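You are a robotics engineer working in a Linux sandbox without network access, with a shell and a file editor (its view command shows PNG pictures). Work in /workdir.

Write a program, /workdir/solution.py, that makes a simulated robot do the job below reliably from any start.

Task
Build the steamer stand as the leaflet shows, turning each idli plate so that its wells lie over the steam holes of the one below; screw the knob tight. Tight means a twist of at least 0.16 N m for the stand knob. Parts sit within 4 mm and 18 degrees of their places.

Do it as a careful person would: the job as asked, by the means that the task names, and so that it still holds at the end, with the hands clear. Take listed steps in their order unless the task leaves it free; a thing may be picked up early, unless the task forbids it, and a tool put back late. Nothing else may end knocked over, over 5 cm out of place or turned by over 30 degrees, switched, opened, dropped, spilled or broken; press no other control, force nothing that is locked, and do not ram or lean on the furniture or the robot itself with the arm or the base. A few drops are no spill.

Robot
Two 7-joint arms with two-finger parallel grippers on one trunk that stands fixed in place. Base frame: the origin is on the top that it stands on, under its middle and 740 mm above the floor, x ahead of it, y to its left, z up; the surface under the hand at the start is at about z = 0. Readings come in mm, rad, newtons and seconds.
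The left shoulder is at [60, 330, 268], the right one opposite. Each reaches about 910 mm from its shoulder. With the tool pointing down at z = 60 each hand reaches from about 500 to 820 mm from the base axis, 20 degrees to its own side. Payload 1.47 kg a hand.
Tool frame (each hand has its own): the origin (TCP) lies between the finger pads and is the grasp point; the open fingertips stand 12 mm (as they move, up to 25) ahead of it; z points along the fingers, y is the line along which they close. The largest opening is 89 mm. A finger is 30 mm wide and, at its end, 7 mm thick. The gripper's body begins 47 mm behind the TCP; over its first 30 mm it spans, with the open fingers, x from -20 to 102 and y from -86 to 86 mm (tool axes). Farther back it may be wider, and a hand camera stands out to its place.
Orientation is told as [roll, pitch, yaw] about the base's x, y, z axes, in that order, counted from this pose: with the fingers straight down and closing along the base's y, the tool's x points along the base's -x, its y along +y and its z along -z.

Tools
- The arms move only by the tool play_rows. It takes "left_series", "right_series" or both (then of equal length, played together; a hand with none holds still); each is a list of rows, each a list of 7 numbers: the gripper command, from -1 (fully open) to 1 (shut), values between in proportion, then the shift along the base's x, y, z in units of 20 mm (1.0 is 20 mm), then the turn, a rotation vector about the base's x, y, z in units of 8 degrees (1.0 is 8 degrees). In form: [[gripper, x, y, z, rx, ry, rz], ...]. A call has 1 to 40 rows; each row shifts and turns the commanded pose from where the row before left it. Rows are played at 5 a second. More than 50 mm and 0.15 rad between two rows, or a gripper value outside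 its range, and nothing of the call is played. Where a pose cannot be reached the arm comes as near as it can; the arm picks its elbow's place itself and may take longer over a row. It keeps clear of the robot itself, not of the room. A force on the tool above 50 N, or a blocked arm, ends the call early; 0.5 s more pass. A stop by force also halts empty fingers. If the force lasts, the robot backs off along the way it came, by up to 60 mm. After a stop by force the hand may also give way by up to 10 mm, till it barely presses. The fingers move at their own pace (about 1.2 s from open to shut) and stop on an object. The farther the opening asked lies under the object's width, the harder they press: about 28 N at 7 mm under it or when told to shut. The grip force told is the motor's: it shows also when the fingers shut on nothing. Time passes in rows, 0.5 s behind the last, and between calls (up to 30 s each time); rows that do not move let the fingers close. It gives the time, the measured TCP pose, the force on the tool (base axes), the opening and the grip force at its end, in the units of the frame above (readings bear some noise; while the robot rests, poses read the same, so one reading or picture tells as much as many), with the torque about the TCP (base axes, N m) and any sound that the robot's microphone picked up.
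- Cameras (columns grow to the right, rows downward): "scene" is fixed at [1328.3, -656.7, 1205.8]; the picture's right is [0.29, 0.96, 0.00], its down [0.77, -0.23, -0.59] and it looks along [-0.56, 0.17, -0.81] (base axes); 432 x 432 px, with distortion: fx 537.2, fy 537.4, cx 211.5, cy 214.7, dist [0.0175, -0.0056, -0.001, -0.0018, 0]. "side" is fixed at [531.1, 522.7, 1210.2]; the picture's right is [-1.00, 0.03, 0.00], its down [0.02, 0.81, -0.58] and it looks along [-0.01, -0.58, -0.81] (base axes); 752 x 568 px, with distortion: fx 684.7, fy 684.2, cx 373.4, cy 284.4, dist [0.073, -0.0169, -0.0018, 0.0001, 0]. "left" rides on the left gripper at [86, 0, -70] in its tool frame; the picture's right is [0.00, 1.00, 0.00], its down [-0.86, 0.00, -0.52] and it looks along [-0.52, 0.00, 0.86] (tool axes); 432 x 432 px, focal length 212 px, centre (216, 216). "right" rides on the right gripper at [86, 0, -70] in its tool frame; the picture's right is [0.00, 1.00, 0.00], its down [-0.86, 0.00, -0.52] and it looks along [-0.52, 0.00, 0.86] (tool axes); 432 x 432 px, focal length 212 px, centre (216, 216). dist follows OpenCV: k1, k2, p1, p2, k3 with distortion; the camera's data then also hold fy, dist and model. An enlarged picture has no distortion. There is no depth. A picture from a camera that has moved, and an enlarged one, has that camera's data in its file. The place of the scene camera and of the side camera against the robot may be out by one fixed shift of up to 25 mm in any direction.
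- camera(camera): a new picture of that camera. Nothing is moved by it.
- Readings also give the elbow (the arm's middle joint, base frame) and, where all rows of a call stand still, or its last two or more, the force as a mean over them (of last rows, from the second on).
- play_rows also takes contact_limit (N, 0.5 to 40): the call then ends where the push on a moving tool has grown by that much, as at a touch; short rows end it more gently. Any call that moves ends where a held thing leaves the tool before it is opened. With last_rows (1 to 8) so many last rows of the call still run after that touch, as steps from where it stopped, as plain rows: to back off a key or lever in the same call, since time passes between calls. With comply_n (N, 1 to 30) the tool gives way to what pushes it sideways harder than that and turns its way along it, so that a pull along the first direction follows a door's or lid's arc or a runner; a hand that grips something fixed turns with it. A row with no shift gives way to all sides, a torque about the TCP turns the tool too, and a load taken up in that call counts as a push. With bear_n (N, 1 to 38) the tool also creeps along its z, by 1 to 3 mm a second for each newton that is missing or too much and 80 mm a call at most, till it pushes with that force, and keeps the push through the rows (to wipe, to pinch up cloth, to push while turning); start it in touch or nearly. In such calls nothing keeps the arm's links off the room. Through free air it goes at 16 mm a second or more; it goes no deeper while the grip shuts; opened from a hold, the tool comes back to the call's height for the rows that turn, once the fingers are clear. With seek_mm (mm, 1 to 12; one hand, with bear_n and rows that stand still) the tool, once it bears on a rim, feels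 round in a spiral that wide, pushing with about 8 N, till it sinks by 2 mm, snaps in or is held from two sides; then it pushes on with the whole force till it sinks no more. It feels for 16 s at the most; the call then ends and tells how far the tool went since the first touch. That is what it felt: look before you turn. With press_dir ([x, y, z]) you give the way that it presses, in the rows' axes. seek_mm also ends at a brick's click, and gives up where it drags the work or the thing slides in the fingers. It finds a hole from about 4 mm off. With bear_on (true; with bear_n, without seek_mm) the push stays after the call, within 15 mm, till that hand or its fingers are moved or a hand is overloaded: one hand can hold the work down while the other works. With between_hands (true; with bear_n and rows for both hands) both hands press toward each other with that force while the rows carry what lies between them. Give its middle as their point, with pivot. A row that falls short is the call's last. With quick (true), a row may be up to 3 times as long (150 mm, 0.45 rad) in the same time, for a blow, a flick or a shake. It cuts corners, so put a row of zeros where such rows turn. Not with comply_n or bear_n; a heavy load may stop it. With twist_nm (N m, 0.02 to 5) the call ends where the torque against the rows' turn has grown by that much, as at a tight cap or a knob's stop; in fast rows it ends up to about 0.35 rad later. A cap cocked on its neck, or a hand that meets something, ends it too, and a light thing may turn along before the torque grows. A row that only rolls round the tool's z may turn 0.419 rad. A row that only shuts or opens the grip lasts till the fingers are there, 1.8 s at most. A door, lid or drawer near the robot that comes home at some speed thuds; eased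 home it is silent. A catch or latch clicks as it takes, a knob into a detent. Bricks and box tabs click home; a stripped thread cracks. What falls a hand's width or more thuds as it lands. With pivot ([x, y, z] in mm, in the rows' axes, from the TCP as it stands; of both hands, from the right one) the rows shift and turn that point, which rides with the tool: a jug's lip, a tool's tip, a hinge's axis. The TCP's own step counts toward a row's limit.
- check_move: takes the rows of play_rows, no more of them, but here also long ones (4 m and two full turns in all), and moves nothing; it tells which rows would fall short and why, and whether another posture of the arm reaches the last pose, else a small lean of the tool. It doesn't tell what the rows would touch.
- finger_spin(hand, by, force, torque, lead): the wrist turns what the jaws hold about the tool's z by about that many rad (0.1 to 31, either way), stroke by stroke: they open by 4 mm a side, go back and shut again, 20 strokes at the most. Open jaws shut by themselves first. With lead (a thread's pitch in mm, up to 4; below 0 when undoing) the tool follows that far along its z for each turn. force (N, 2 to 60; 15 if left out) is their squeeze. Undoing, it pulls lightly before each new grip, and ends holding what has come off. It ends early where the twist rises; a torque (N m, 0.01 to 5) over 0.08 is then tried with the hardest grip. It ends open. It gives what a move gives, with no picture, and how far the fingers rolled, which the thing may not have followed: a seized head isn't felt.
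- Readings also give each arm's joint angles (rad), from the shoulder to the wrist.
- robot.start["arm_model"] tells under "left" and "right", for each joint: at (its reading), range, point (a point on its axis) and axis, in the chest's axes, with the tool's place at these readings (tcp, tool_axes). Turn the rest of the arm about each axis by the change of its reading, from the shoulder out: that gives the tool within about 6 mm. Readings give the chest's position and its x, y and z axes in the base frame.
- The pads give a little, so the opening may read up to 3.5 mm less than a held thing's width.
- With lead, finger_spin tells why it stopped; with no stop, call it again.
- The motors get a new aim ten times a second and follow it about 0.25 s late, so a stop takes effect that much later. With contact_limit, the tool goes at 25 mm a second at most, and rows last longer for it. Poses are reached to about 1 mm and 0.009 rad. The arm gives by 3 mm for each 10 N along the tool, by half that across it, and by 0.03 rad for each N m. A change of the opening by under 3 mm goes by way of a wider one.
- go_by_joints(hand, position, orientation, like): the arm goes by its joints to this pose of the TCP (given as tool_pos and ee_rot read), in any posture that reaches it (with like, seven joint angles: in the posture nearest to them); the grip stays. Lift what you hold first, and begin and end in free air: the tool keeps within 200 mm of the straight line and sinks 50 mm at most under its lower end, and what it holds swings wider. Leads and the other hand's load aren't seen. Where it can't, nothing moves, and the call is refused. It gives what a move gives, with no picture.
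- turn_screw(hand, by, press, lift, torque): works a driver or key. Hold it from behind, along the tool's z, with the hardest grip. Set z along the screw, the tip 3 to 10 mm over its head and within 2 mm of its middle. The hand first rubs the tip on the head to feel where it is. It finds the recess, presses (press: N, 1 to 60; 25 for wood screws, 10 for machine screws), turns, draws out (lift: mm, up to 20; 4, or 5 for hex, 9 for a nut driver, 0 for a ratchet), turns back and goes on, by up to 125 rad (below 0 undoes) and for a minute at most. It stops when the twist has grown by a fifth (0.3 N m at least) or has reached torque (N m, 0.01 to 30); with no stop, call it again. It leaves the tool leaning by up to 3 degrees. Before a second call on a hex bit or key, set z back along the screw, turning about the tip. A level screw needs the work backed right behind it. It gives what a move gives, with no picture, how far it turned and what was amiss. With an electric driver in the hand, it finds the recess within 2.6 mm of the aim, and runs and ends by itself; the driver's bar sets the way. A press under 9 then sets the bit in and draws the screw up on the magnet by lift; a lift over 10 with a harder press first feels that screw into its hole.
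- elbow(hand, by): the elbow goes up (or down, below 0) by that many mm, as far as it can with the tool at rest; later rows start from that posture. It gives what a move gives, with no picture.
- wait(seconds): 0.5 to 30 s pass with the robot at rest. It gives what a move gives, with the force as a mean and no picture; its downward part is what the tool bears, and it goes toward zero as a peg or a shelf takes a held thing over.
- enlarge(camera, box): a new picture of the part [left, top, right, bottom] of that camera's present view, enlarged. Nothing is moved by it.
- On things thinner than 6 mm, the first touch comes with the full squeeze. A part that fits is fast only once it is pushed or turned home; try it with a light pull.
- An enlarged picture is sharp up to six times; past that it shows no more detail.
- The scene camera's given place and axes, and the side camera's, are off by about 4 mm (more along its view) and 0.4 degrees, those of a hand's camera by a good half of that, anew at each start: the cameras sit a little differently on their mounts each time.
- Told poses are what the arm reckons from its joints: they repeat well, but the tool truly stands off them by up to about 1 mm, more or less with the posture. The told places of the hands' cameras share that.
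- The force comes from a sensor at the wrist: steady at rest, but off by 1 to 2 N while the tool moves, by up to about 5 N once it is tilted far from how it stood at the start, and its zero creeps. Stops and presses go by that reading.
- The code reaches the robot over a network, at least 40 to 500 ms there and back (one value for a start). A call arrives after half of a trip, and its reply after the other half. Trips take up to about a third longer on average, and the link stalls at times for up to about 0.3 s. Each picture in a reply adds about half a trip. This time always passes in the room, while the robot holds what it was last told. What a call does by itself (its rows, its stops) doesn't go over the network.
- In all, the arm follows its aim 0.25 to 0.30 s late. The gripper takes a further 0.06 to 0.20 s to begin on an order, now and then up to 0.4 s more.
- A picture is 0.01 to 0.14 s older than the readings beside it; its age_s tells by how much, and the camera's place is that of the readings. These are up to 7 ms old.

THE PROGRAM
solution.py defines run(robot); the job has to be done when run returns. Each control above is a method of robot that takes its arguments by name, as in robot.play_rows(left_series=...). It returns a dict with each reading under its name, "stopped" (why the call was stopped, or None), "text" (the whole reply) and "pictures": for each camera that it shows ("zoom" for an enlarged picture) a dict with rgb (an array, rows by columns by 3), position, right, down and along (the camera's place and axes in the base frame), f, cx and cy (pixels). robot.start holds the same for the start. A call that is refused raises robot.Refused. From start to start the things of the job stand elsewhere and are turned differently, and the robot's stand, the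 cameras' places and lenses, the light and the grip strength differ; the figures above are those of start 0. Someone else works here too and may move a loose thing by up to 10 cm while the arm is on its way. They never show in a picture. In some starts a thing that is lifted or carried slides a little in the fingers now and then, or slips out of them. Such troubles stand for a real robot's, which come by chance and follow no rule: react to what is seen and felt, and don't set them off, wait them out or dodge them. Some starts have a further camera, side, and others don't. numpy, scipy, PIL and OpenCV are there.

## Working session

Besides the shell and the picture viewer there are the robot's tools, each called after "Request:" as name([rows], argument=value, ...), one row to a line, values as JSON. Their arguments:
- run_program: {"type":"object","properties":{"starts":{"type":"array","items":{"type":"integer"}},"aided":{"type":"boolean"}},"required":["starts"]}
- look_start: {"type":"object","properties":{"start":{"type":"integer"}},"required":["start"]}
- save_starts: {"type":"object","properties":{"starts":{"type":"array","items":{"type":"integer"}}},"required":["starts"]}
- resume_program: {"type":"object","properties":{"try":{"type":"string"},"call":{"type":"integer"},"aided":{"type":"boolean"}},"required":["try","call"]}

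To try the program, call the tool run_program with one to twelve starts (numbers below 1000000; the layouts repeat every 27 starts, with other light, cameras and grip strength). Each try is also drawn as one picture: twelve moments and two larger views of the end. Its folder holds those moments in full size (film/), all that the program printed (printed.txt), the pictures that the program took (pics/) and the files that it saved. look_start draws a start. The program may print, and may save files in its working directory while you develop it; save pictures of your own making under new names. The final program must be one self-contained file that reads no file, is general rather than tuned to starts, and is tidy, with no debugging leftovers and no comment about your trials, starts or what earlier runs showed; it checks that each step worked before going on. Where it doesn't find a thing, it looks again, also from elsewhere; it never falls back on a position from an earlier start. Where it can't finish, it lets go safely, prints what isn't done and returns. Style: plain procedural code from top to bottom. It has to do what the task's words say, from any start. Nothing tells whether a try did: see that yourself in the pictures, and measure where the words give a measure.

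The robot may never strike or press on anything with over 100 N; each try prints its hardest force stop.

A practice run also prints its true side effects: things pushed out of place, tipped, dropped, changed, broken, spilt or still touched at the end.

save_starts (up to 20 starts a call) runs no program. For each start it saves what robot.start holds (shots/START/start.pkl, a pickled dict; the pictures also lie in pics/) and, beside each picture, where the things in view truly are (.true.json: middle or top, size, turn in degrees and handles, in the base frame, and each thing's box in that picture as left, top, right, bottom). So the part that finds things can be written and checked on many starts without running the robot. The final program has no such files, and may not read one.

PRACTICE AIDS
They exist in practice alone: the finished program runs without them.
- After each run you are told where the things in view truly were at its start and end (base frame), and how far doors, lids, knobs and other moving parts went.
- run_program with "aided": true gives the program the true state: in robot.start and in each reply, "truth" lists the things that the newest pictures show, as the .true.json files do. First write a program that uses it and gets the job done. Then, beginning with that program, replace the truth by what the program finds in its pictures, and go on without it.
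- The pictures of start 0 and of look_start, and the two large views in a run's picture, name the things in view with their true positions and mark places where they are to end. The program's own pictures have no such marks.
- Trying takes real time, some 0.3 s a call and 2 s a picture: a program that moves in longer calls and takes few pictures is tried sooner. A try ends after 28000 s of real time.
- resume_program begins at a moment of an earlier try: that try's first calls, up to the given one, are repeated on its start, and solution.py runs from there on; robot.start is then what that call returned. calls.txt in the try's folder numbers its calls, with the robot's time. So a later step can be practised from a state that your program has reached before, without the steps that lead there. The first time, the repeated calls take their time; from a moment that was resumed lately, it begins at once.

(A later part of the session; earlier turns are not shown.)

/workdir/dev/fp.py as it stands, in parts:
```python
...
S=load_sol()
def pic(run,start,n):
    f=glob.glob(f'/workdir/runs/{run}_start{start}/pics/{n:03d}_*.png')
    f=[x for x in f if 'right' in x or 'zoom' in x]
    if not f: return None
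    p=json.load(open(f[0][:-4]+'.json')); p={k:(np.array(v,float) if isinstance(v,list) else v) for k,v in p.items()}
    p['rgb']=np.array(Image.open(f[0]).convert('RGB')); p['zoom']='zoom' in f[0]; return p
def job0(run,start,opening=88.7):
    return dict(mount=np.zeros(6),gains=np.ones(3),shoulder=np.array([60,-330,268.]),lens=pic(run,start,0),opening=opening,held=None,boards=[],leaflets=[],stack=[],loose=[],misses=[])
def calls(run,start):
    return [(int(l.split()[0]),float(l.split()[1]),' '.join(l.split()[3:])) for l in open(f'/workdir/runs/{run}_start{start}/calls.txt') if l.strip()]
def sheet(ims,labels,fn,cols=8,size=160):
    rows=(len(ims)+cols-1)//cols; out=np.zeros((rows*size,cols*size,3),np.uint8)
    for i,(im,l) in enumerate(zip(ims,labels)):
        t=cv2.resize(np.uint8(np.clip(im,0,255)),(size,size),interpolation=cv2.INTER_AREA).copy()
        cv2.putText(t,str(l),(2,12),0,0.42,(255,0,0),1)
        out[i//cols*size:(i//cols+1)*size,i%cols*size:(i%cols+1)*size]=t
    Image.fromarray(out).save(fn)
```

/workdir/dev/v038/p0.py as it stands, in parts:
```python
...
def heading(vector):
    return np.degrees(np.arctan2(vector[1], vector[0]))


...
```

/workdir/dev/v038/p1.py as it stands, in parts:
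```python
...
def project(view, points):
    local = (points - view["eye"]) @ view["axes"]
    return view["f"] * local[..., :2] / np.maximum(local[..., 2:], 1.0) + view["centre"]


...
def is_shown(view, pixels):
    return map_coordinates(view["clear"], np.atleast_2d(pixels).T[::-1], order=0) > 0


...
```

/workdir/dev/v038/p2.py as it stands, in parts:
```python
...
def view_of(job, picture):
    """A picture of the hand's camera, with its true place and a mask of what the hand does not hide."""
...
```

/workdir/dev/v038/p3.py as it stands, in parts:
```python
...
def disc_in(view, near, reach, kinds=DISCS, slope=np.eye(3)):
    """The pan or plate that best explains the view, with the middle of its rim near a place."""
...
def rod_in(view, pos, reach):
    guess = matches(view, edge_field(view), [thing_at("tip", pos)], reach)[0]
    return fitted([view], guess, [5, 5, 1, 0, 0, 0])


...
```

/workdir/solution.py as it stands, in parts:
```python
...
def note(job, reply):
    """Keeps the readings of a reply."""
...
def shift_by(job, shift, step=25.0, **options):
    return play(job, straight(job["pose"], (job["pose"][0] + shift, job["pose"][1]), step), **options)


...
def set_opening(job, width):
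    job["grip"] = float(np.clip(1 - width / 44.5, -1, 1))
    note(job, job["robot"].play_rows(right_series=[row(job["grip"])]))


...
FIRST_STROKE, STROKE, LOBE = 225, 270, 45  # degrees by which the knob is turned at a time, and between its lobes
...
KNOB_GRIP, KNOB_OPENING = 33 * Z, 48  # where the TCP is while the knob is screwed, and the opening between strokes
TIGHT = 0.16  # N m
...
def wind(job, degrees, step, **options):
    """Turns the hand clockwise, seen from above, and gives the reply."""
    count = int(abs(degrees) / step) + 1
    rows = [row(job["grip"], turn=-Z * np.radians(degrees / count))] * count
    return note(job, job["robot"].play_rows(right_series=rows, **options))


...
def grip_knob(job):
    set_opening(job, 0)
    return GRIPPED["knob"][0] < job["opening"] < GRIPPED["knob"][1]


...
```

Request:
run_program(starts=[260,261,262,263,264,265,266,267,268,269,270,271])

```text
start 260: the program ran to its end; ended at 795 s after 465 calls; force stops 0; side effects: none; picture: runs/044_start260/film.png
truly, at the start (base frame, mm): steamer stand middle [528.0, -371.0, 107.0], turned 136.0 degrees; dhokla pan middle [858.0, -508.0, 23.0], turned -179.0 degrees; short spacer middle [658.0, -286.0, 7.0], turned -77.0 degrees; dhokla pan middle [723.0, -720.0, 23.0], turned 15.0 degrees; long spacer middle [650.0, -413.0, 25.0], turned 42.0 degrees; idli plate middle [601.0, -540.0, 24.0], turned 142.0 degrees; long spacer middle [467.0, -444.0, 13.0], turned 171.0 degrees; idli plate middle [347.0, -277.0, 24.0], turned -177.0 degrees; long spacer middle [656.0, -198.0, 13.0], turned 51.0 degrees; idli plate middle [232.0, -153.0, 24.0], turned -132.0 degrees; long spacer middle [646.0, -346.0, 13.0], turned 166.0 degrees; idli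 plate middle [351.0, 42.0, 22.0], turned 26.0 degrees; short spacer middle [491.0, -69.0, 19.0], turned 102.0 degrees; stand knob middle [566.0, -252.0, 13.0], turned 124.0 degrees; steamer stand leaflet middle [292.0, -607.0, 133.0], turned 151.0 degrees; plate board middle [352.0, -157.0, 6.0], turned 133.0 degrees
truly, at the end (base frame, mm): steamer stand middle [529.0, -371.0, 107.0], turned 134.0 degrees; dhokla pan middle [529.0, -370.0, 61.0], turned -179.0 degrees; short spacer middle [530.0, -370.0, 43.0], turned -92.0 degrees; dhokla pan middle [529.0, -371.0, 25.0], turned 13.0 degrees; long spacer middle [529.0, -371.0, 142.0], turned 48.0 degrees; idli plate middle [529.0, -371.0, 126.0], turned 119.0 degrees; long spacer middle [529.0, -371.0, 85.0], turned -152.0 degrees; idli plate middle [529.0, -370.0, 98.0], turned 178.0 degrees; long spacer middle [530.0, -371.0, 170.0], turned 57.0 degrees; idli plate middle [530.0, -371.0, 183.0], turned -120.0 degrees; long spacer middle [530.0, -371.0, 113.0], turned 165.0 degrees; idli plate middle [530.0, -371.0, 155.0], turned 59.0 degrees; short spacer middle [530.0, -371.0, 193.0], turned 107.0 degrees; stand knob middle [529.0, -371.0, 214.0], turned 158.0 degrees; plate board middle [352.0, -157.0, 6.0], turned 133.0 degrees
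The knob is tight, at 0.27 N m.
The steamer stand is built.

start 261: the program ran to its end; ended at 977 s after 538 calls; force stops 0; side effects: none; picture: runs/044_start261/film.png
truly, at the start (base frame, mm): steamer stand middle [593.0, -302.0, 107.0], turned 137.0 degrees; dhokla pan middle [911.0, -436.0, 23.0], turned 67.0 degrees; short spacer middle [640.0, -189.0, 7.0], turned -65.0 degrees; dhokla pan middle [760.0, -633.0, 23.0], turned 148.0 degrees; long spacer middle [739.0, -385.0, 25.0], turned -29.0 degrees; idli plate middle [664.0, -463.0, 24.0], turned 146.0 degrees; long spacer middle [484.0, -320.0, 13.0], turned -126.0 degrees; idli plate middle [414.0, -209.0, 24.0], turned -175.0 degrees; long spacer middle [587.0, -167.0, 13.0], turned 127.0 degrees; idli plate middle [293.0, -88.0, 24.0], turned -130.0 degrees; long spacer middle [684.0, -249.0, 13.0], turned 20.0 degrees; idli plate middle [456.0, 45.0, 24.0], turned 61.0 degrees; short spacer middle [736.0, -187.0, 7.0], turned -26.0 degrees; stand knob middle [592.0, -74.0, 25.0], turned -123.0 degrees; steamer stand leaflet middle [382.0, -544.0, 133.0], turned 130.0 degrees; plate board middle [414.0, -88.0, 6.0], turned 135.0 degrees
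truly, at the end (base frame, mm): steamer stand middle [595.0, -303.0, 107.0], turned 135.0 degrees; dhokla pan middle [596.0, -303.0, 61.0], turned 65.0 degrees; short spacer middle [596.0, -302.0, 43.0], turned -93.0 degrees; dhokla pan middle [595.0, -304.0, 25.0], turned 145.0 degrees; long spacer middle [596.0, -303.0, 170.0], turned -33.0 degrees; idli plate middle [595.0, -304.0, 98.0], turned 147.0 degrees; long spacer middle [595.0, -303.0, 113.0], turned -135.0 degrees; idli plate middle [596.0, -303.0, 183.0], turned -154.0 degrees; long spacer middle [595.0, -303.0, 142.0], turned 116.0 degrees; idli plate middle [595.0, -303.0, 155.0], turned -94.0 degrees; long spacer middle [596.0, -303.0, 85.0], turned 8.0 degrees; idli plate middle [595.0, -303.0, 126.0], turned 87.0 degrees; short spacer middle [595.0, -302.0, 193.0], turned -32.0 degrees; stand knob middle [595.0, -303.0, 214.0], turned -144.0 degrees; plate board middle [414.0, -88.0, 6.0], turned 135.0 degrees; steamer stand leaflet middle [382.0, -544.0, 133.0], turned 130.0 degrees
The knob is tight, at 0.27 N m.
The steamer stand is built.

start 262: the program ran to its end; ended at 795 s after 500 calls; force stops 0; side effects: none; picture: runs/044_start262/film.png
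truly, at the start (base frame, mm): steamer stand middle [487.0, -337.0, 107.0], turned 45.0 degrees; dhokla pan middle [880.0, -442.0, 23.0], turned -120.0 degrees; short spacer middle [763.0, -256.0, 8.0], turned -42.0 degrees; dhokla pan middle [765.0, -605.0, 23.0], turned -135.0 degrees; long spacer middle [749.0, -405.0, 25.0], turned -24.0 degrees; idli plate middle [583.0, -481.0, 24.0], turned -30.0 degrees; long spacer middle [441.0, -423.0, 13.0], turned 47.0 degrees; idli plate middle [348.0, -224.0, 24.0], turned -144.0 degrees; long spacer middle [720.0, -318.0, 25.0], turned -119.0 degrees; idli plate middle [152.0, -147.0, 19.0], turned -45.0 degrees; long spacer middle [473.0, -47.0, 25.0], turned -167.0 degrees; idli plate middle [398.0, 46.0, 24.0], turned 39.0 degrees; short spacer middle [634.0, -112.0, 7.0], turned -52.0 degrees; stand knob middle [589.0, -210.0, 13.0], turned -51.0 degrees; steamer stand leaflet middle [303.0, -545.0, 133.0], turned 128.0 degrees; plate board middle [352.0, -83.0, 6.0], turned 136.0 degrees
truly, at the end (base frame, mm): steamer stand middle [488.0, -337.0, 107.0], turned 38.0 degrees; dhokla pan middle [488.0, -337.0, 61.0], turned -131.0 degrees; short spacer middle [489.0, -338.0, 193.0], turned 40.0 degrees; dhokla pan middle [488.0, -338.0, 25.0], turned -142.0 degrees; long spacer middle [489.0, -337.0, 170.0], turned -38.0 degrees; idli plate middle [489.0, -338.0, 126.0], turned -22.0 degrees; long spacer middle [488.0, -338.0, 85.0], turned 32.0 degrees; idli plate middle [488.0, -337.0, 155.0], turned 158.0 degrees; long spacer middle [489.0, -337.0, 142.0], turned -134.0 degrees; idli plate middle [489.0, -338.0, 183.0], turned -22.0 degrees; long spacer middle [489.0, -338.0, 113.0], turned -166.0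 degrees; idli plate middle [488.0, -337.0, 98.0], turned 38.0 degrees; short spacer middle [488.0, -337.0, 43.0], turned -67.0 degrees; stand knob middle [488.0, -337.0, 214.0], turned 16.0 degrees; plate board middle [352.0, -83.0, 6.0], turned 136.0 degrees; steamer stand leaflet middle [303.0, -545.0, 133.0], turned 128.0 degrees
The knob is tight, at 0.25 N m.
The steamer stand is built.

start 263: the program ran to its end; ended at 775 s after 509 calls; force stops 0; side effects: none; picture: runs/044_start263/film.png
truly, at the start (base frame, mm): steamer stand middle [512.0, -364.0, 107.0], turned -34.0 degrees; dhokla pan middle [862.0, -634.0, 22.0], turned 107.0 degrees; short spacer middle [650.0, -382.0, 19.0], turned 164.0 degrees; dhokla pan middle [655.0, -715.0, 23.0], turned 113.0 degrees; long spacer middle [807.0, -356.0, 13.0], turned 134.0 degrees; idli plate middle [571.0, -547.0, 24.0], turned 141.0 degrees; long spacer middle [748.0, -298.0, 13.0], turned -9.0 degrees; idli plate middle [334.0, -304.0, 24.0], turned -44.0 degrees; long spacer middle [478.0, -477.0, 13.0], turned -63.0 degrees; idli plate middle [176.0, -209.0, 24.0], turned 161.0 degrees; long spacer middle [690.0, -238.0, 13.0], turned -107.0 degrees; idli plate middle [287.0, 28.0, 23.0], turned 154.0 degrees; short spacer middle [591.0, -214.0, 7.0], turned -89.0 degrees; stand knob middle [399.0, -212.0, 25.0], turned -68.0 degrees; steamer stand leaflet middle [271.0, -598.0, 133.0], turned 135.0 degrees; plate board middle [326.0, -153.0, 6.0], turned 138.0 degrees
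truly, at the end (base frame, mm): steamer stand middle [515.0, -365.0, 107.0], turned -56.0 degrees; dhokla pan middle [516.0, -366.0, 61.0], turned 89.0 degrees; short spacer middle [515.0, -365.0, 43.0], turned 143.0 degrees; dhokla pan middle [515.0, -366.0, 25.0], turned 86.0 degrees; long spacer middle [515.0, -365.0, 170.0], turned 120.0 degrees; idli plate middle [515.0, -365.0, 98.0], turned 113.0 degrees; long spacer middle [516.0, -366.0, 142.0], turned -38.0 degrees; idli plate middle [515.0, -365.0, 155.0], turned -7.0 degrees; long spacer middle [515.0, -365.0, 85.0], turned -37.0 degrees; idli plate middle [516.0, -366.0, 183.0], turned 173.0 degrees; long spacer middle [515.0, -366.0, 113.0], turned -137.0 degrees; idli plate middle [515.0, -366.0, 126.0], turned 174.0 degrees; short spacer middle [516.0, -366.0, 193.0], turned -110.0 degrees; stand knob middle [515.0, -365.0, 214.0], turned 1.0 degrees; plate board middle [326.0, -153.0, 6.0], turned 138.0 degrees
The knob is tight, at 0.29 N m.
The steamer stand is built.

start 264: the program ran to its end; ended at 866 s after 560 calls; force stops 0; side effects: none; picture: runs/044_start264/film.png
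truly, at the start (base frame, mm): steamer stand middle [555.0, -251.0, 107.0], turned 135.0 degrees; dhokla pan middle [931.0, -401.0, 23.0], turned -40.0 degrees; short spacer middle [687.0, -137.0, 7.0], turned -87.0 degrees; dhokla pan middle [833.0, -576.0, 22.0], turned -154.0 degrees; long spacer middle [754.0, -426.0, 25.0], turned 84.0 degrees; idli plate middle [607.0, -449.0, 24.0], turned 125.0 degrees; long spacer middle [694.0, -183.0, 13.0], turned 118.0 degrees; idli plate middle [378.0, -167.0, 24.0], turned -174.0 degrees; long spacer middle [629.0, -194.0, 13.0], turned 176.0 degrees; idli plate middle [255.0, -49.0, 24.0], turned -129.0 degrees; long spacer middle [646.0, -85.0, 13.0], turned -8.0 degrees; idli plate middle [512.0, -11.0, 24.0], turned -155.0 degrees; short spacer middle [622.0, -140.0, 7.0], turned -5.0 degrees; stand knob middle [704.0, -270.0, 25.0], turned -60.0 degrees; plate board middle [376.0, -47.0, 6.0], turned 136.0 degrees; steamer stand leaflet middle [361.0, -524.0, 133.0], turned 142.0 degrees
truly, at the end (base frame, mm): steamer stand middle [495.0, -296.0, 107.0], turned 138.0 degrees; dhokla pan middle [495.0, -297.0, 61.0], turned -39.0 degrees; short spacer middle [495.0, -296.0, 193.0], turned -94.0 degrees; dhokla pan middle [495.0, -297.0, 25.0], turned -158.0 degrees; long spacer middle [495.0, -297.0, 170.0], turned 93.0 degrees; idli plate middle [495.0, -296.0, 126.0], turned 151.0 degrees; long spacer middle [495.0, -296.0, 142.0], turned 126.0 degrees; idli plate middle [495.0, -297.0, 183.0], turned 151.0 degrees; long spacer middle [495.0, -296.0, 113.0], turned -176.0 degrees; idli plate middle [496.0, -297.0, 155.0], turned -149.0 degrees; long spacer middle [495.0, -296.0, 85.0], turned 1.0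 degrees; idli plate middle [495.0, -297.0, 98.0], turned -149.0 degrees; short spacer middle [495.0, -296.0, 43.0], turned -11.0 degrees; stand knob middle [495.0, -296.0, 214.0], turned 141.0 degrees; steamer stand leaflet middle [361.0, -524.0, 133.0], turned 142.0 degrees; plate board middle [376.0, -47.0, 6.0], turned 136.0 degrees
The knob is tight, at 0.28 N m.
The steamer stand is built.

start 265: the program ran to its end; ended at 927 s after 502 calls; force stops 0; side effects: none; picture: runs/044_start265/film.png
truly, at the start (base frame, mm): steamer stand middle [511.0, -313.0, 107.0], turned 143.0 degrees; dhokla pan middle [890.0, -553.0, 20.0], turned -161.0 degrees; short spacer middle [717.0, -337.0, 19.0], turned -131.0 degrees; dhokla pan middle [731.0, -678.0, 23.0], turned -60.0 degrees; long spacer middle [647.0, -228.0, 13.0], turned -14.0 degrees; idli plate middle [559.0, -528.0, 24.0], turned 26.0 degrees; long spacer middle [752.0, -451.0, 25.0], turned -143.0 degrees; idli plate middle [312.0, -243.0, 24.0], turned -174.0 degrees; long spacer middle [374.0, -361.0, 13.0], turned -97.0 degrees; idli plate middle [190.0, -125.0, 24.0], turned -129.0 degrees; long spacer middle [675.0, -282.0, 25.0], turned 132.0 degrees; idli plate middle [320.0, 32.0, 24.0], turned 129.0 degrees; short spacer middle [612.0, -347.0, 19.0], turned 58.0 degrees; stand knob middle [455.0, -68.0, 25.0], turned -135.0 degrees; pan board middle [685.0, -506.0, 6.0], turned 137.0 degrees; plate board middle [310.0, -123.0, 6.0], turned 136.0 degrees
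truly, at the end (base frame, mm): steamer stand middle [513.0, -313.0, 107.0], turned 140.0 degrees; dhokla pan middle [513.0, -312.0, 61.0], turned -164.0 degrees; short spacer middle [512.0, -313.0, 193.0], turned -126.0 degrees; dhokla pan middle [513.0, -313.0, 25.0], turned -62.0 degrees; long spacer middle [513.0, -313.0, 113.0], turned -2.0 degrees; idli plate middle [513.0, -312.0, 98.0], turned 27.0 degrees; long spacer middle [512.0, -313.0, 170.0], turned -139.0 degrees; idli plate middle [513.0, -312.0, 126.0], turned -153.0 degrees; long spacer middle [513.0, -312.0, 85.0], turned -92.0 degrees; idli plate middle [513.0, -313.0, 155.0], turned -94.0 degrees; long spacer middle [513.0, -313.0, 142.0], turned 122.0 degrees; idli plate middle [513.0, -313.0, 183.0], turned 87.0 degrees; short spacer middle [513.0, -312.0, 43.0], turned 57.0 degrees; stand knob middle [513.0, -313.0, 214.0], turned 3.0 degrees; plate board middle [310.0, -123.0, 6.0], turned 136.0 degrees
The knob is tight, at 0.26 N m.
The steamer stand is built.

start 266: the program ran to its end; ended at 809 s after 491 calls; force stops 0; side effects: none; picture: runs/044_start266/film.png
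truly, at the start (base frame, mm): steamer stand middle [537.0, -374.0, 107.0], turned -45.0 degrees; dhokla pan middle [865.0, -528.0, 23.0], turned 131.0 degrees; short spacer middle [788.0, -322.0, 19.0], turned -150.0 degrees; dhokla pan middle [774.0, -693.0, 23.0], turned -54.0 degrees; long spacer middle [773.0, -247.0, 13.0], turned -31.0 degrees; idli plate middle [631.0, -549.0, 24.0], turned 61.0 degrees; long spacer middle [578.0, -170.0, 13.0], turned -172.0 degrees; idli plate middle [378.0, -284.0, 24.0], turned -175.0 degrees; long spacer middle [548.0, -49.0, 13.0], turned 162.0 degrees; idli plate middle [229.0, -122.0, 24.0], turned -45.0 degrees; long spacer middle [434.0, -89.0, 25.0], turned 147.0 degrees; idli plate middle [407.0, 35.0, 24.0], turned -133.0 degrees; short spacer middle [563.0, -267.0, 7.0], turned -97.0 degrees; stand knob middle [699.0, -271.0, 13.0], turned -142.0 degrees; plate board middle [378.0, -124.0, 6.0], turned 135.0 degrees; steamer stand leaflet middle [355.0, -575.0, 133.0], turned 133.0 degrees
truly, at the end (base frame, mm): steamer stand middle [538.0, -374.0, 107.0], turned -46.0 degrees; dhokla pan middle [538.0, -375.0, 61.0], turned 128.0 degrees; short spacer middle [538.0, -374.0, 193.0], turned -160.0 degrees; dhokla pan middle [538.0, -374.0, 25.0], turned -52.0 degrees; long spacer middle [539.0, -375.0, 142.0], turned -46.0 degrees; idli plate middle [538.0, -374.0, 183.0], turned 43.0 degrees; long spacer middle [539.0, -374.0, 113.0], turned 179.0 degrees; idli plate middle [538.0, -374.0, 155.0], turned -137.0 degrees; long spacer middle [538.0, -374.0, 170.0], turned 151.0 degrees; idli plate middle [538.0, -375.0, 126.0], turned -77.0 degrees; long spacer middle [538.0, -375.0, 85.0], turned 140.0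 degrees; idli plate middle [538.0, -374.0, 98.0], turned -137.0 degrees; short spacer middle [538.0, -374.0, 43.0], turned -106.0 degrees; stand knob middle [538.0, -374.0, 214.0], turned -66.0 degrees; plate board middle [378.0, -124.0, 6.0], turned 135.0 degrees; steamer stand leaflet middle [355.0, -575.0, 133.0], turned 133.0 degrees
The knob is tight, at 0.24 N m.
The steamer stand is built.

start 267: the program ran to its end; ended at 699 s after 441 calls; force stops 0; side effects: none; picture: runs/044_start267/film.png
truly, at the start (base frame, mm): steamer stand middle [513.0, -375.0, 107.0], turned 134.0 degrees; dhokla pan middle [863.0, -506.0, 23.0], turned -138.0 degrees; short spacer middle [617.0, -220.0, 7.0], turned -54.0 degrees; dhokla pan middle [739.0, -730.0, 23.0], turned 127.0 degrees; long spacer middle [629.0, -322.0, 13.0], turned 109.0 degrees; idli plate middle [591.0, -525.0, 24.0], turned 136.0 degrees; long spacer middle [650.0, -296.0, 13.0], turned -45.0 degrees; idli plate middle [343.0, -279.0, 24.0], turned -175.0 degrees; long spacer middle [507.0, -221.0, 25.0], turned 62.0 degrees; idli plate middle [223.0, -159.0, 24.0], turned -130.0 degrees; long spacer middle [668.0, -392.0, 25.0], turned 68.0 degrees; idli plate middle [349.0, -10.0, 24.0], turned -125.0 degrees; short spacer middle [588.0, -197.0, 7.0], turned -96.0 degrees; stand knob middle [450.0, -503.0, 13.0], turned 41.0 degrees; steamer stand leaflet middle [324.0, -651.0, 133.0], turned 153.0 degrees; plate board middle [343.0, -159.0, 6.0], turned 135.0 degrees
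truly, at the end (base frame, mm): steamer stand middle [515.0, -375.0, 107.0], turned 133.0 degrees; dhokla pan middle [516.0, -375.0, 61.0], turned -138.0 degrees; short spacer middle [515.0, -374.0, 43.0], turned -75.0 degrees; dhokla pan middle [515.0, -375.0, 25.0], turned 125.0 degrees; long spacer middle [516.0, -375.0, 85.0], turned 101.0 degrees; idli plate middle [516.0, -375.0, 98.0], turned 134.0 degrees; long spacer middle [515.0, -375.0, 142.0], turned -54.0 degrees; idli plate middle [515.0, -375.0, 155.0], turned 135.0 degrees; long spacer middle [516.0, -375.0, 113.0], turned 54.0 degrees; idli plate middle [515.0, -375.0, 183.0], turned -166.0 degrees; long spacer middle [515.0, -375.0, 170.0], turned 74.0 degrees; idli plate middle [516.0, -375.0, 126.0], turned -166.0 degrees; short spacer middle [516.0, -375.0, 193.0], turned -91.0 degrees; stand knob middle [515.0, -375.0, 214.0], turned -98.0 degrees; plate board middle [343.0, -159.0, 6.0], turned 135.0 degrees
The knob is tight, at 0.29 N m.
The steamer stand is built.

start 268: the program ran to its end; ended at 891 s after 465 calls; force stops 0; side effects: none; picture: runs/044_start268/film.png
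truly, at the start (base frame, mm): steamer stand middle [549.0, -272.0, 107.0], turned 140.0 degrees; dhokla pan middle [897.0, -479.0, 23.0], turned 155.0 degrees; short spacer middle [813.0, -288.0, 7.0], turned -23.0 degrees; dhokla pan middle [718.0, -570.0, 23.0], turned 134.0 degrees; long spacer middle [627.0, -145.0, 13.0], turned -123.0 degrees; idli plate middle [660.0, -393.0, 24.0], turned 50.0 degrees; long spacer middle [795.0, -375.0, 25.0], turned 149.0 degrees; idli plate middle [338.0, -215.0, 24.0], turned -178.0 degrees; long spacer middle [468.0, -153.0, 25.0], turned 119.0 degrees; idli plate middle [153.0, -103.0, 24.0], turned 34.0 degrees; long spacer middle [439.0, -82.0, 25.0], turned -14.0 degrees; idli plate middle [387.0, 35.0, 24.0], turned -122.0 degrees; short spacer middle [718.0, -189.0, 7.0], turned 112.0 degrees; stand knob middle [479.0, -383.0, 13.0], turned -77.0 degrees; steamer stand leaflet middle [291.0, -524.0, 133.0], turned 141.0 degrees; plate board middle [344.0, -95.0, 6.0], turned 132.0 degrees
truly, at the end (base frame, mm): steamer stand middle [550.0, -271.0, 107.0], turned 139.0 degrees; dhokla pan middle [551.0, -272.0, 61.0], turned 154.0 degrees; short spacer middle [550.0, -272.0, 193.0], turned -3.0 degrees; dhokla pan middle [550.0, -271.0, 25.0], turned 136.0 degrees; long spacer middle [550.0, -271.0, 113.0], turned -117.0 degrees; idli plate middle [550.0, -271.0, 98.0], turned 45.0 degrees; long spacer middle [550.0, -272.0, 170.0], turned 142.0 degrees; idli plate middle [550.0, -271.0, 155.0], turned 164.0 degrees; long spacer middle [551.0, -271.0, 85.0], turned 126.0 degrees; idli plate middle [550.0, -271.0, 183.0], turned -16.0 degrees; long spacer middle [550.0, -271.0, 142.0], turned -9.0 degrees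; idli plate middle [550.0, -272.0, 126.0], turned -136.0 degrees; short spacer middle [550.0, -271.0, 43.0], turned 119.0 degrees; stand knob middle [550.0, -271.0, 214.0], turned 172.0 degrees; plate board middle [344.0, -95.0, 6.0], turned 132.0 degrees; steamer stand leaflet middle [291.0, -524.0, 133.0], turned 141.0 degrees
The knob is tight, at 0.25 N m.
The steamer stand is built.

start 269: the program ran to its end; ended at 717 s after 452 calls; force stops 0; side effects: none; picture: runs/044_start269/film.png
truly, at the start (base frame, mm): steamer stand middle [505.0, -390.0, 107.0], turned 138.0 degrees; dhokla pan middle [891.0, -553.0, 23.0], turned -91.0 degrees; short spacer middle [687.0, -257.0, 7.0], turned -132.0 degrees; dhokla pan middle [722.0, -683.0, 23.0], turned 135.0 degrees; long spacer middle [671.0, -225.0, 13.0], turned -121.0 degrees; idli plate middle [614.0, -526.0, 24.0], turned 119.0 degrees; long spacer middle [465.0, -510.0, 13.0], turned -31.0 degrees; idli plate middle [343.0, -279.0, 24.0], turned -175.0 degrees; long spacer middle [634.0, -195.0, 13.0], turned 55.0 degrees; idli plate middle [223.0, -159.0, 24.0], turned -130.0 degrees; long spacer middle [399.0, -155.0, 25.0], turned 119.0 degrees; idli plate middle [344.0, -13.0, 24.0], turned 42.0 degrees; short spacer middle [513.0, -155.0, 19.0], turned 12.0 degrees; stand knob middle [518.0, -70.0, 13.0], turned 139.0 degrees; steamer stand leaflet middle [285.0, -569.0, 133.0], turned 141.0 degrees; plate board middle [343.0, -159.0, 6.0], turned 135.0 degrees
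truly, at the end (base frame, mm): steamer stand middle [506.0, -389.0, 107.0], turned 136.0 degrees; dhokla pan middle [507.0, -388.0, 61.0], turned -93.0 degrees; short spacer middle [507.0, -389.0, 193.0], turned -122.0 degrees; dhokla pan middle [507.0, -389.0, 25.0], turned 130.0 degrees; long spacer middle [507.0, -389.0, 170.0], turned -115.0 degrees; idli plate middle [506.0, -389.0, 155.0], turned 59.0 degrees; long spacer middle [506.0, -390.0, 85.0], turned -32.0 degrees; idli plate middle [506.0, -389.0, 98.0], turned 178.0 degrees; long spacer middle [507.0, -389.0, 142.0], turned 43.0 degrees; idli plate middle [507.0, -389.0, 183.0], turned -121.0 degrees; long spacer middle [507.0, -389.0, 113.0], turned 109.0 degrees; idli plate middle [506.0, -388.0, 126.0], turned -2.0 degrees; short spacer middle [507.0, -388.0, 43.0], turned 12.0 degrees; stand knob middle [506.0, -389.0, 214.0], turned 142.0 degrees; plate board middle [343.0, -159.0, 6.0], turned 135.0 degrees
The knob is tight, at 0.25 N m.
The steamer stand is built.

start 270: the program ran to its end; ended at 823 s after 509 calls; force stops 0; side effects: none; picture: runs/044_start270/film.png
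truly, at the start (base frame, mm): steamer stand middle [501.0, -395.0, 107.0], turned 130.0 degrees; dhokla pan middle [883.0, -596.0, 23.0], turned 131.0 degrees; short spacer middle [602.0, -163.0, 7.0], turned 45.0 degrees; dhokla pan middle [676.0, -725.0, 23.0], turned -152.0 degrees; long spacer middle [660.0, -213.0, 13.0], turned -104.0 degrees; idli plate middle [554.0, -567.0, 24.0], turned -134.0 degrees; long spacer middle [638.0, -334.0, 13.0], turned -113.0 degrees; idli plate middle [408.0, -203.0, 24.0], turned 44.0 degrees; long spacer middle [638.0, -247.0, 13.0], turned -55.0 degrees; idli plate middle [182.0, -162.0, 24.0], turned 35.0 degrees; long spacer middle [404.0, -480.0, 13.0], turned 58.0 degrees; idli plate middle [303.0, 31.0, 22.0], turned 27.0 degrees; short spacer middle [406.0, -335.0, 19.0], turned 121.0 degrees; stand knob middle [687.0, -270.0, 13.0], turned 162.0 degrees; steamer stand leaflet middle [283.0, -619.0, 133.0], turned 123.0 degrees; plate board middle [341.0, -175.0, 6.0], turned 135.0 degrees
truly, at the end (base frame, mm): steamer stand middle [503.0, -396.0, 107.0], turned 128.0 degrees; dhokla pan middle [504.0, -397.0, 61.0], turned 133.0 degrees; short spacer middle [504.0, -396.0, 193.0], turned 35.0 degrees; dhokla pan middle [503.0, -396.0, 25.0], turned -155.0 degrees; long spacer middle [504.0, -396.0, 142.0], turned -113.0 degrees; idli plate middle [503.0, -396.0, 98.0], turned -137.0 degrees; long spacer middle [504.0, -396.0, 113.0], turned -123.0 degrees; idli plate middle [503.0, -395.0, 126.0], turned 43.0 degrees; long spacer middle [504.0, -396.0, 170.0], turned -65.0 degrees; idli plate middle [503.0, -396.0, 183.0], turned 43.0 degrees; long spacer middle [503.0, -396.0, 85.0], turned 62.0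 degrees; idli plate middle [503.0, -395.0, 155.0], turned -17.0 degrees; short spacer middle [504.0, -396.0, 43.0], turned 149.0 degrees; stand knob middle [503.0, -396.0, 214.0], turned -146.0 degrees; plate board middle [341.0, -175.0, 6.0], turned 135.0 degrees
The knob is tight, at 0.25 N m.
The steamer stand is built.

start 271: the program ran to its end; ended at 856 s after 464 calls; force stops 0; side effects: none; picture: runs/044_start271/film.png
truly, at the start (base frame, mm): steamer stand middle [520.0, -357.0, 107.0], turned 135.0 degrees; dhokla pan middle [844.0, -521.0, 23.0], turned -79.0 degrees; short spacer middle [727.0, -340.0, 19.0], turned -135.0 degrees; dhokla pan middle [685.0, -741.0, 23.0], turned -39.0 degrees; long spacer middle [734.0, -417.0, 25.0], turned -165.0 degrees; idli plate middle [570.0, -532.0, 24.0], turned 141.0 degrees; long spacer middle [435.0, -481.0, 13.0], turned -167.0 degrees; idli plate middle [327.0, -291.0, 24.0], turned -8.0 degrees; long spacer middle [619.0, -218.0, 13.0], turned -14.0 degrees; idli plate middle [169.0, -170.0, 24.0], turned 56.0 degrees; long spacer middle [445.0, -36.0, 25.0], turned -142.0 degrees; idli plate middle [274.0, 16.0, 21.0], turned -136.0 degrees; short spacer middle [435.0, -213.0, 19.0], turned 71.0 degrees; stand knob middle [425.0, -422.0, 13.0], turned -89.0 degrees; plate board middle [343.0, -159.0, 6.0], turned 135.0 degrees; steamer stand leaflet middle [308.0, -636.0, 133.0], turned 127.0 degrees
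truly, at the end (base frame, mm): steamer stand middle [573.0, -337.0, 107.0], turned 127.0 degrees; dhokla pan middle [573.0, -337.0, 61.0], turned -89.0 degrees; short spacer middle [573.0, -337.0, 43.0], turned -123.0 degrees; dhokla pan middle [573.0, -338.0, 25.0], turned -41.0 degrees; long spacer middle [574.0, -337.0, 170.0], turned -153.0 degrees; idli plate middle [574.0, -337.0, 126.0], turned 161.0 degrees; long spacer middle [573.0, -337.0, 113.0], turned -155.0 degrees; idli plate middle [574.0, -337.0, 155.0], turned -19.0 degrees; long spacer middle [574.0, -337.0, 85.0], turned -11.0 degrees; idli plate middle [573.0, -338.0, 183.0], turned 42.0 degrees; long spacer middle [574.0, -337.0, 142.0], turned -138.0 degrees; idli plate middle [574.0, -337.0, 98.0], turned -139.0 degrees; short spacer middle [573.0, -338.0, 193.0], turned 56.0 degrees; stand knob middle [573.0, -337.0, 214.0], turned 166.0 degrees; plate board middle [343.0, -159.0, 6.0], turned 135.0 degrees
The knob is tight, at 0.30 N m.
The steamer stand is built.
```

```bash
cd /workdir; for s in $(seq 260 271); do echo "$s: $(grep -E '\bcamera\b' runs/044_start$s/calls.txt | awk '{printf "%s ", $1}')"; done; cd dev; cat > t67.py <<'EOF'
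from fp import *
# where the rod's tip is seen over a try
run,start=sys.argv[1],int(sys.argv[2]); job=job0(run,start)
places=[np.array(eval(a)+(0,),float) for a in sys.argv[3:]]
pcs=[c for c in calls(run,start) if c[2].split()[0] in('camera','enlarge')]
ns=sorted({int(os.path.basename(f)[:3]) for f in glob.glob(f'/workdir/runs/{run}_start{start}/pics/*.png')})[1:]
print(len(pcs),len(ns)); last=None
for c,n in list(zip(pcs,ns))[:120]:
    p=pic(run,start,n)
    if not p['zoom']: continue
    v=S.view_of(job,p)
    for i,pl in enumerate(places):
        px=S.project(v,pl+214*S.Z)
        if S.is_shown(v,px)[0]:
            r=S.rod_in(v,pl,14)
            if r['score']>.6:
                cur=(c[:2],n,r['pos'][:2].round(),round(r['score'],2),'tcp',v['pose'][0].round())
                if last is None or last[0]!=i: print('  before',last and last[1]); print('  now   ',cur)
                last=(i,cur)
EOF
python t67.py 044 264 "(555,-251)" "(494,-296)"; python t67.py 044 271 "(520,-357)" "(572,-337)"
```

```text
260: 4 7 9 11 26 44 50 
261: 4 7 9 11 24 43 57 74 77 97 111 
262: 4 7 9 11 26 44 56 391 395 398 401 
263: 4 7 9 11 26 45 64 370 374 392 397 
264: 4 7 9 11 26 41 60 76 
265: 3 6 8 10 25 43 52 173 176 195 208 
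266: 4 7 9 11 26 44 52 138 141 159 167 
267: 4 7 9 11 26 38 43 
268: 4 7 9 11 26 45 68 
269: 4 7 9 11 26 44 52 
270: 4 7 9 11 26 43 54 70 73 90 105 
271: 4 7 9 11 26 41 57 66 
193 193
  before None
  now    ((12, 16.8), 14, array([ 556., -252.]), np.float64(0.78), 'tcp', array([ 505., -264.,  351.]))
  before ((12, 16.8), 14, array([ 556., -252.]), np.float64(0.78), 'tcp', array([ 505., -264.,  351.]))
  now    ((27, 33.1), 32, array([ 494., -296.]), np.float64(0.82), 'tcp', array([ 505., -264.,  351.]))
152 152
  before None
  now    ((12, 19.6), 15, array([ 521., -358.]), np.float64(0.67), 'tcp', array([ 505., -265.,  351.]))
  before ((12, 19.6), 15, array([ 521., -358.]), np.float64(0.67), 'tcp', array([ 505., -265.,  351.]))
  now    ((27, 38.6), 33, array([ 573., -338.]), np.float64(0.67), 'tcp', array([ 505., -264.,  351.]))
```

View /workdir/runs/044_start264/film.png

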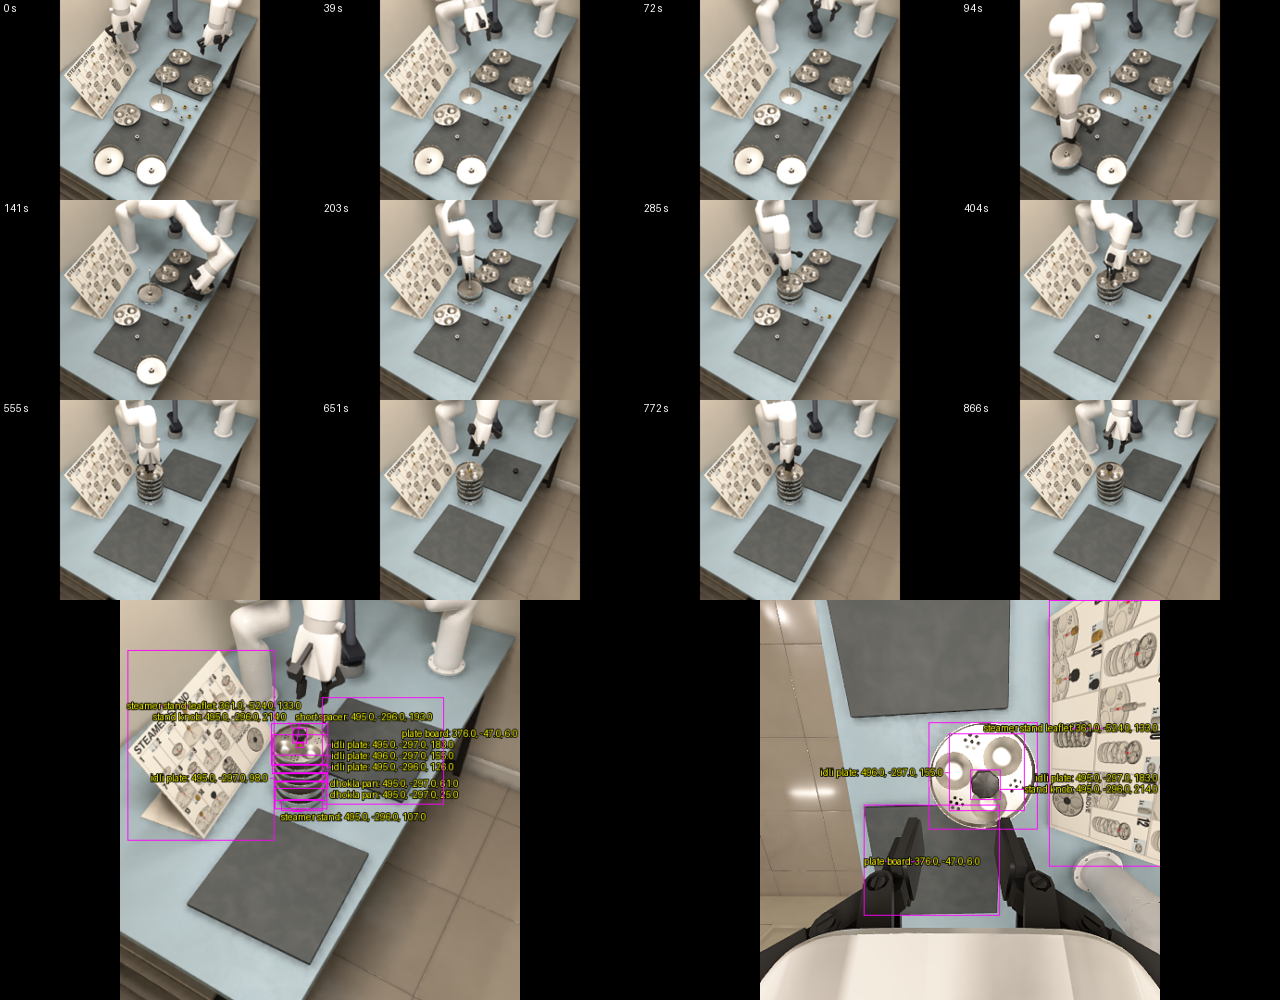

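```bash
cd /workdir; for a in "262 372 392" "263 345 371" "265 155 174" "266 120 139" "270 55 71" "263 425 509"; do set -- $a; echo "== $1"; sed -n "$2,$3p" runs/044_start$1/calls.txt | awk '{printf "%s:%s(%s) ", $1, substr($4,1,2), $2}'; echo; done; cd dev; cat > t68.py <<'EOF'
from fp import *
run,start=sys.argv[1],int(sys.argv[2]); job=job0(run,start); a,b=int(sys.argv[3]),int(sys.argv[4])
pcs=[c for c in calls(run,start) if c[2].split()[0] in('camera','enlarge')]
ns=sorted({int(os.path.basename(f)[:3]) for f in glob.glob(f'/workdir/runs/{run}_start{start}/pics/*.png')})[1:]
ims=[];ls=[]
for c,n in zip(pcs,ns):
    if a<=c[0]<=b:
        p=pic(run,start,n); v=S.view_of(job,p); ims.append(p['rgb']); ls.append(c[0])
        if len(sys.argv)>5:
            rim=np.array(eval(sys.argv[5]),float)
            if S.is_shown(v,S.project(v,rim))[0]:
                try: d=S.disc_in(v,rim,6,['idli']); print(c[0],round(d['score'],2),round(S.heading(d['rot'][:,0])%120),end=' | ')
                except Exception as x: pass
sheet(ims,ls,'/tmp/s68.png',8,160)
EOF
python t68.py 044 263 395 509 "(515,-365,192)"
```

```text
== 262
372:pl(543.1) 373:go(544.5) 374:go(546.2) 375:go(547.6) 376:en(547.8) 377:en(548.0) 378:pl(549.6) 379:go(550.9) 380:go(552.3) 381:en(552.4) 382:pl(554.5) 383:pl(557.0) 384:pl(558.4) 385:pl(560.0) 386:pl(561.7) 387:pl(563.4) 388:pl(564.8) 389:go(566.2) 390:go(567.6) 391:ca(567.7) 392:en(568.0) 
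== 263
345:en(481.1) 346:pl(483.4) 347:pl(485.1) 348:pl(487.7) 349:en(487.8) 350:pl(490.2) 351:pl(492.9) 352:pl(494.6) 353:pl(496.3) 354:go(497.8) 355:en(497.9) 356:en(498.0) 357:pl(499.7) 358:go(500.9) 359:go(502.4) 360:en(502.4) 361:pl(504.3) 362:pl(506.8) 363:pl(508.2) 364:pl(509.6) 365:pl(511.3) 366:pl(512.9) 367:pl(514.5) 368:go(516.1) 369:go(517.9) 370:ca(518.0) 371:en(518.2) 
== 265
155:pl(270.4) 156:pl(271.7) 157:pl(275.2) 158:go(276.9) 159:en(277.3) 160:en(277.9) 161:pl(279.7) 162:go(281.5) 163:go(283.5) 164:en(283.9) 165:pl(286.2) 166:pl(288.9) 167:pl(290.4) 168:pl(291.8) 169:pl(293.8) 170:pl(295.7) 171:pl(297.8) 172:go(301.0) 173:ca(301.4) 174:en(301.9) 
== 266
120:en(172.4) 121:en(172.7) 122:pl(175.1) 123:pl(176.8) 124:pl(179.5) 125:en(179.7) 126:pl(187.6) 127:pl(189.9) 128:pl(191.6) 129:pl(195.1) 130:go(196.5) 131:en(196.7) 132:en(197.1) 133:pl(199.4) 134:go(201.2) 135:en(201.4) 136:pl(203.5) 137:go(206.6) 138:ca(206.8) 139:en(207.2) 
== 270
55:en(60.7) 56:en(61.4) 57:en(62.2) 58:en(63.1) 59:pl(67.5) 60:go(71.3) 61:en(71.5) 62:pl(73.5) 63:pl(76.0) 64:pl(77.5) 65:pl(79.3) 66:pl(80.8) 67:pl(83.3) 68:go(85.8) 69:go(88.4) 70:ca(88.5) 71:en(88.9) 
== 263
425:pl(575.5) 426:go(577.2) 427:go(578.6) 428:en(578.7) 429:pl(580.7) 430:pl(583.2) 431:pl(584.6) 432:pl(586.1) 433:pl(587.5) 434:en(587.6) 435:go(591.4) 436:go(594.5) 437:en(594.6) 438:pl(596.3) 439:en(596.4) 440:en(596.5) 441:pl(597.9) 442:pl(599.6) 443:pl(601.6) 444:en(601.7) 445:pl(609.0) 446:pl(610.2) 447:pl(611.8) 448:go(614.2) 449:en(614.3) 450:pl(615.5) 451:go(616.9) 452:en(617.0) 453:go(621.4) 454:en(621.5) 455:pl(623.1) 456:pl(625.3) 457:pl(626.5) 458:pl(636.6) 459:pl(638.3) 460:pl(641.3) 461:pl(642.3) 462:pl(643.8) 463:pl(652.2) 464:pl(653.9) 465:pl(656.9) 466:pl(657.9) 467:pl(659.3) 468:pl(669.8) 469:pl(671.9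) 470:pl(674.9) 471:pl(675.9) 472:pl(677.4) 473:pl(686.6) 474:pl(688.9) 475:pl(691.9) 476:pl(692.9) 477:pl(694.4) 478:pl(704.4) 479:pl(706.1) 480:pl(709.1) 481:pl(710.1) 482:pl(711.6) 483:pl(721.3) 484:pl(723.4) 485:pl(726.4) 486:pl(727.4) 487:pl(728.9) 488:pl(737.7) 489:pl(739.3) 490:pl(742.4) 491:pl(743.4) 492:pl(744.9) 493:pl(747.4) 494:pl(748.7) 495:pl(749.7) 496:pl(750.7) 497:wa(751.8) 498:pl(753.0) 499:pl(754.3) 500:pl(755.5) 501:pl(756.7) 502:pl(758.0) 503:pl(759.6) 504:pl(761.5) 505:go(765.1) 506:en(765.1) 507:go(769.6) 508:en(769.7) 509:go(774.6) 
410 0.5 75 | 412 0.39 75 | 417 0.31 75 | 423 0.59 75 | 424 0.6 75 | 437 0.34 75 | 439 0.41 75 | 444 0.12 80 | 449 0.59 74 | 452 0.46 74 | 454 0.57 74 | 506 0.48 53 | 508 0.58 53 | 
```

```bash
cd /workdir; cp dev/good_038_final.py solution.py; cat >> solution.py <<'EOF'


def run(robot):
    s = robot.start
    print({k: s.get(k) for k in ("clock", "stopped", "right_tool_pos", "right_force", "right_ft_torque", "right_opening")})
    if s["clock"] < 700:
        return
    job = {"robot": robot, "bias": np.zeros(3), "grip": 1.0}
    note(job, s)
    def show(tag, r):
        t = robot.camera(camera="scene").get("truth") or []
        print(tag, r["stopped"], r["right_tool_pos"], r["right_force"], r["right_ft_torque"], r["right_opening"],
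              round(np.degrees(r["right_joint angles"][6])),
              [(x["name"], [v for k, v in x.items() if "turn" in k or "yaw" in k]) for x in t if x["name"] in ("steamer stand", "stand knob")])
    show("start", s)
    before, pos = job["joints"][6], job["pose"][0].copy()
    show("stroke", wind(job, STROKE, 8.3, bear_n=6, twist_nm=0.09))
    done = np.degrees(job["joints"][6] - before)
    set_opening(job, KNOB_OPENING)
    show("back", wind(job, -LOBE * round(done / LOBE), 23))
    shift_by(job, pos - job["pose"][0])
    idle = robot.wait(seconds=0.5)["right_ft_torque"][2]
    grip_knob(job)
    show("grip", robot.wait(seconds=0.5))
    for _ in range(10):
        r = wind(job, 4, 1.5, bear_n=8)
        show("step", r)
        if r["right_ft_torque"][2] - idle > 1.45 * TIGHT:
            break
EOF
```

```text
(no output)
```

Request:
resume_program(try="044_start263", call=492, aided=true)

```text
start 263: the program ran to its end; ended at 759 s after 17 calls; force stops 0; side effects: idli knob is still touched; picture: runs/045_start263/film.png
truly, at the start (base frame, mm): steamer stand middle [512.0, -364.0, 107.0], turned -34.0 degrees; dhokla pan middle [862.0, -634.0, 22.0], turned 107.0 degrees; short spacer middle [650.0, -382.0, 19.0], turned 164.0 degrees; dhokla pan middle [655.0, -715.0, 23.0], turned 113.0 degrees; long spacer middle [807.0, -356.0, 13.0], turned 134.0 degrees; idli plate middle [571.0, -547.0, 24.0], turned 141.0 degrees; long spacer middle [748.0, -298.0, 13.0], turned -9.0 degrees; idli plate middle [334.0, -304.0, 24.0], turned -44.0 degrees; long spacer middle [478.0, -477.0, 13.0], turned -63.0 degrees; idli plate middle [176.0, -209.0, 24.0], turned 161.0 degrees; long spacer middle [690.0, -238.0,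 13.0], turned -107.0 degrees; idli plate middle [287.0, 28.0, 23.0], turned 154.0 degrees; short spacer middle [591.0, -214.0, 7.0], turned -89.0 degrees; stand knob middle [399.0, -212.0, 25.0], turned -68.0 degrees; steamer stand leaflet middle [271.0, -598.0, 133.0], turned 135.0 degrees; plate board middle [326.0, -153.0, 6.0], turned 138.0 degrees
truly, at the end (base frame, mm): steamer stand middle [516.0, -365.0, 107.0], turned -56.0 degrees; dhokla pan middle [517.0, -366.0, 61.0], turned 89.0 degrees; short spacer middle [516.0, -365.0, 43.0], turned 143.0 degrees; dhokla pan middle [516.0, -365.0, 25.0], turned 86.0 degrees; long spacer middle [516.0, -365.0, 170.0], turned 119.0 degrees; idli plate middle [516.0, -364.0, 98.0], turned 113.0 degrees; long spacer middle [517.0, -366.0, 142.0], turned -39.0 degrees; idli plate middle [516.0, -365.0, 155.0], turned -7.0 degrees; long spacer middle [516.0, -365.0, 85.0], turned -38.0 degrees; idli plate middle [517.0, -365.0, 183.0], turned 173.0 degrees; long spacer middle [516.0, -366.0, 113.0], turned -138.0 degrees; idli plate middle [516.0, -366.0, 126.0], turned 173.0 degrees; short spacer middle [517.0, -366.0, 193.0], turned -110.0 degrees; stand knob middle [516.0, -365.0, 214.0], turned 5.0 degrees; pan board middle [690.0, -555.0, 6.0], turned 131.0 degrees; steamer stand leaflet middle [271.0, -598.0, 133.0], turned 135.0 degrees
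{'clock': 744.9, 'stopped': None, 'right_tool_pos': [515.1, -364.9, 234.5], 'right_force': [1.7, -0.2, 0.4], 'right_ft_torque': [0.17, -0.18, -0.04], 'right_opening': 32.0}
start None [515.1, -364.9, 234.5] [1.7, -0.2, 0.4] [0.17, -0.18, -0.04] 32.0 -117 [('steamer stand', [-56.0]), ('stand knob', [68.0])]
stroke stopped in row 8 (right hand): the torque grew by the amount asked; the commanded pose is now the measured one [515.7, -364.9, 234.2] [-0.9, -0.5, 0.7] [0.16, -0.22, -0.14] 32.0 -64 [('steamer stand', [-55.0]), ('stand knob', [16.0])]
back None [515.8, -364.8, 234.2] [-1.0, -0.7, 0.5] [0.12, -0.2, -0.01] 48.0 -110 [('steamer stand', [-55.0]), ('stand knob', [16.0])]
grip None [515.1, -364.6, 234.2] [0.2, -0.5, 0.8] [0.13, -0.17, -0.08] 32.8 -110 [('steamer stand', [-55.0]), ('stand knob', [16.0])]
step None [515.5, -364.5, 234.1] [-4.2, -0.6, 8.9] [0.15, 0.0, 0.13] 32.8 -106 [('steamer stand', [-55.0]), ('stand knob', [12.0])]
step None [515.9, -364.4, 234.0] [-3.4, 0.8, 8.6] [0.14, -0.01, 0.19] 32.8 -102 [('steamer stand', [-56.0]), ('stand knob', [8.0])]
step None [515.9, -364.3, 234.0] [-1.6, 0.2, 8.2] [0.17, -0.02, 0.24] 32.8 -98 [('steamer stand', [-56.0]), ('stand knob', [5.0])]
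```

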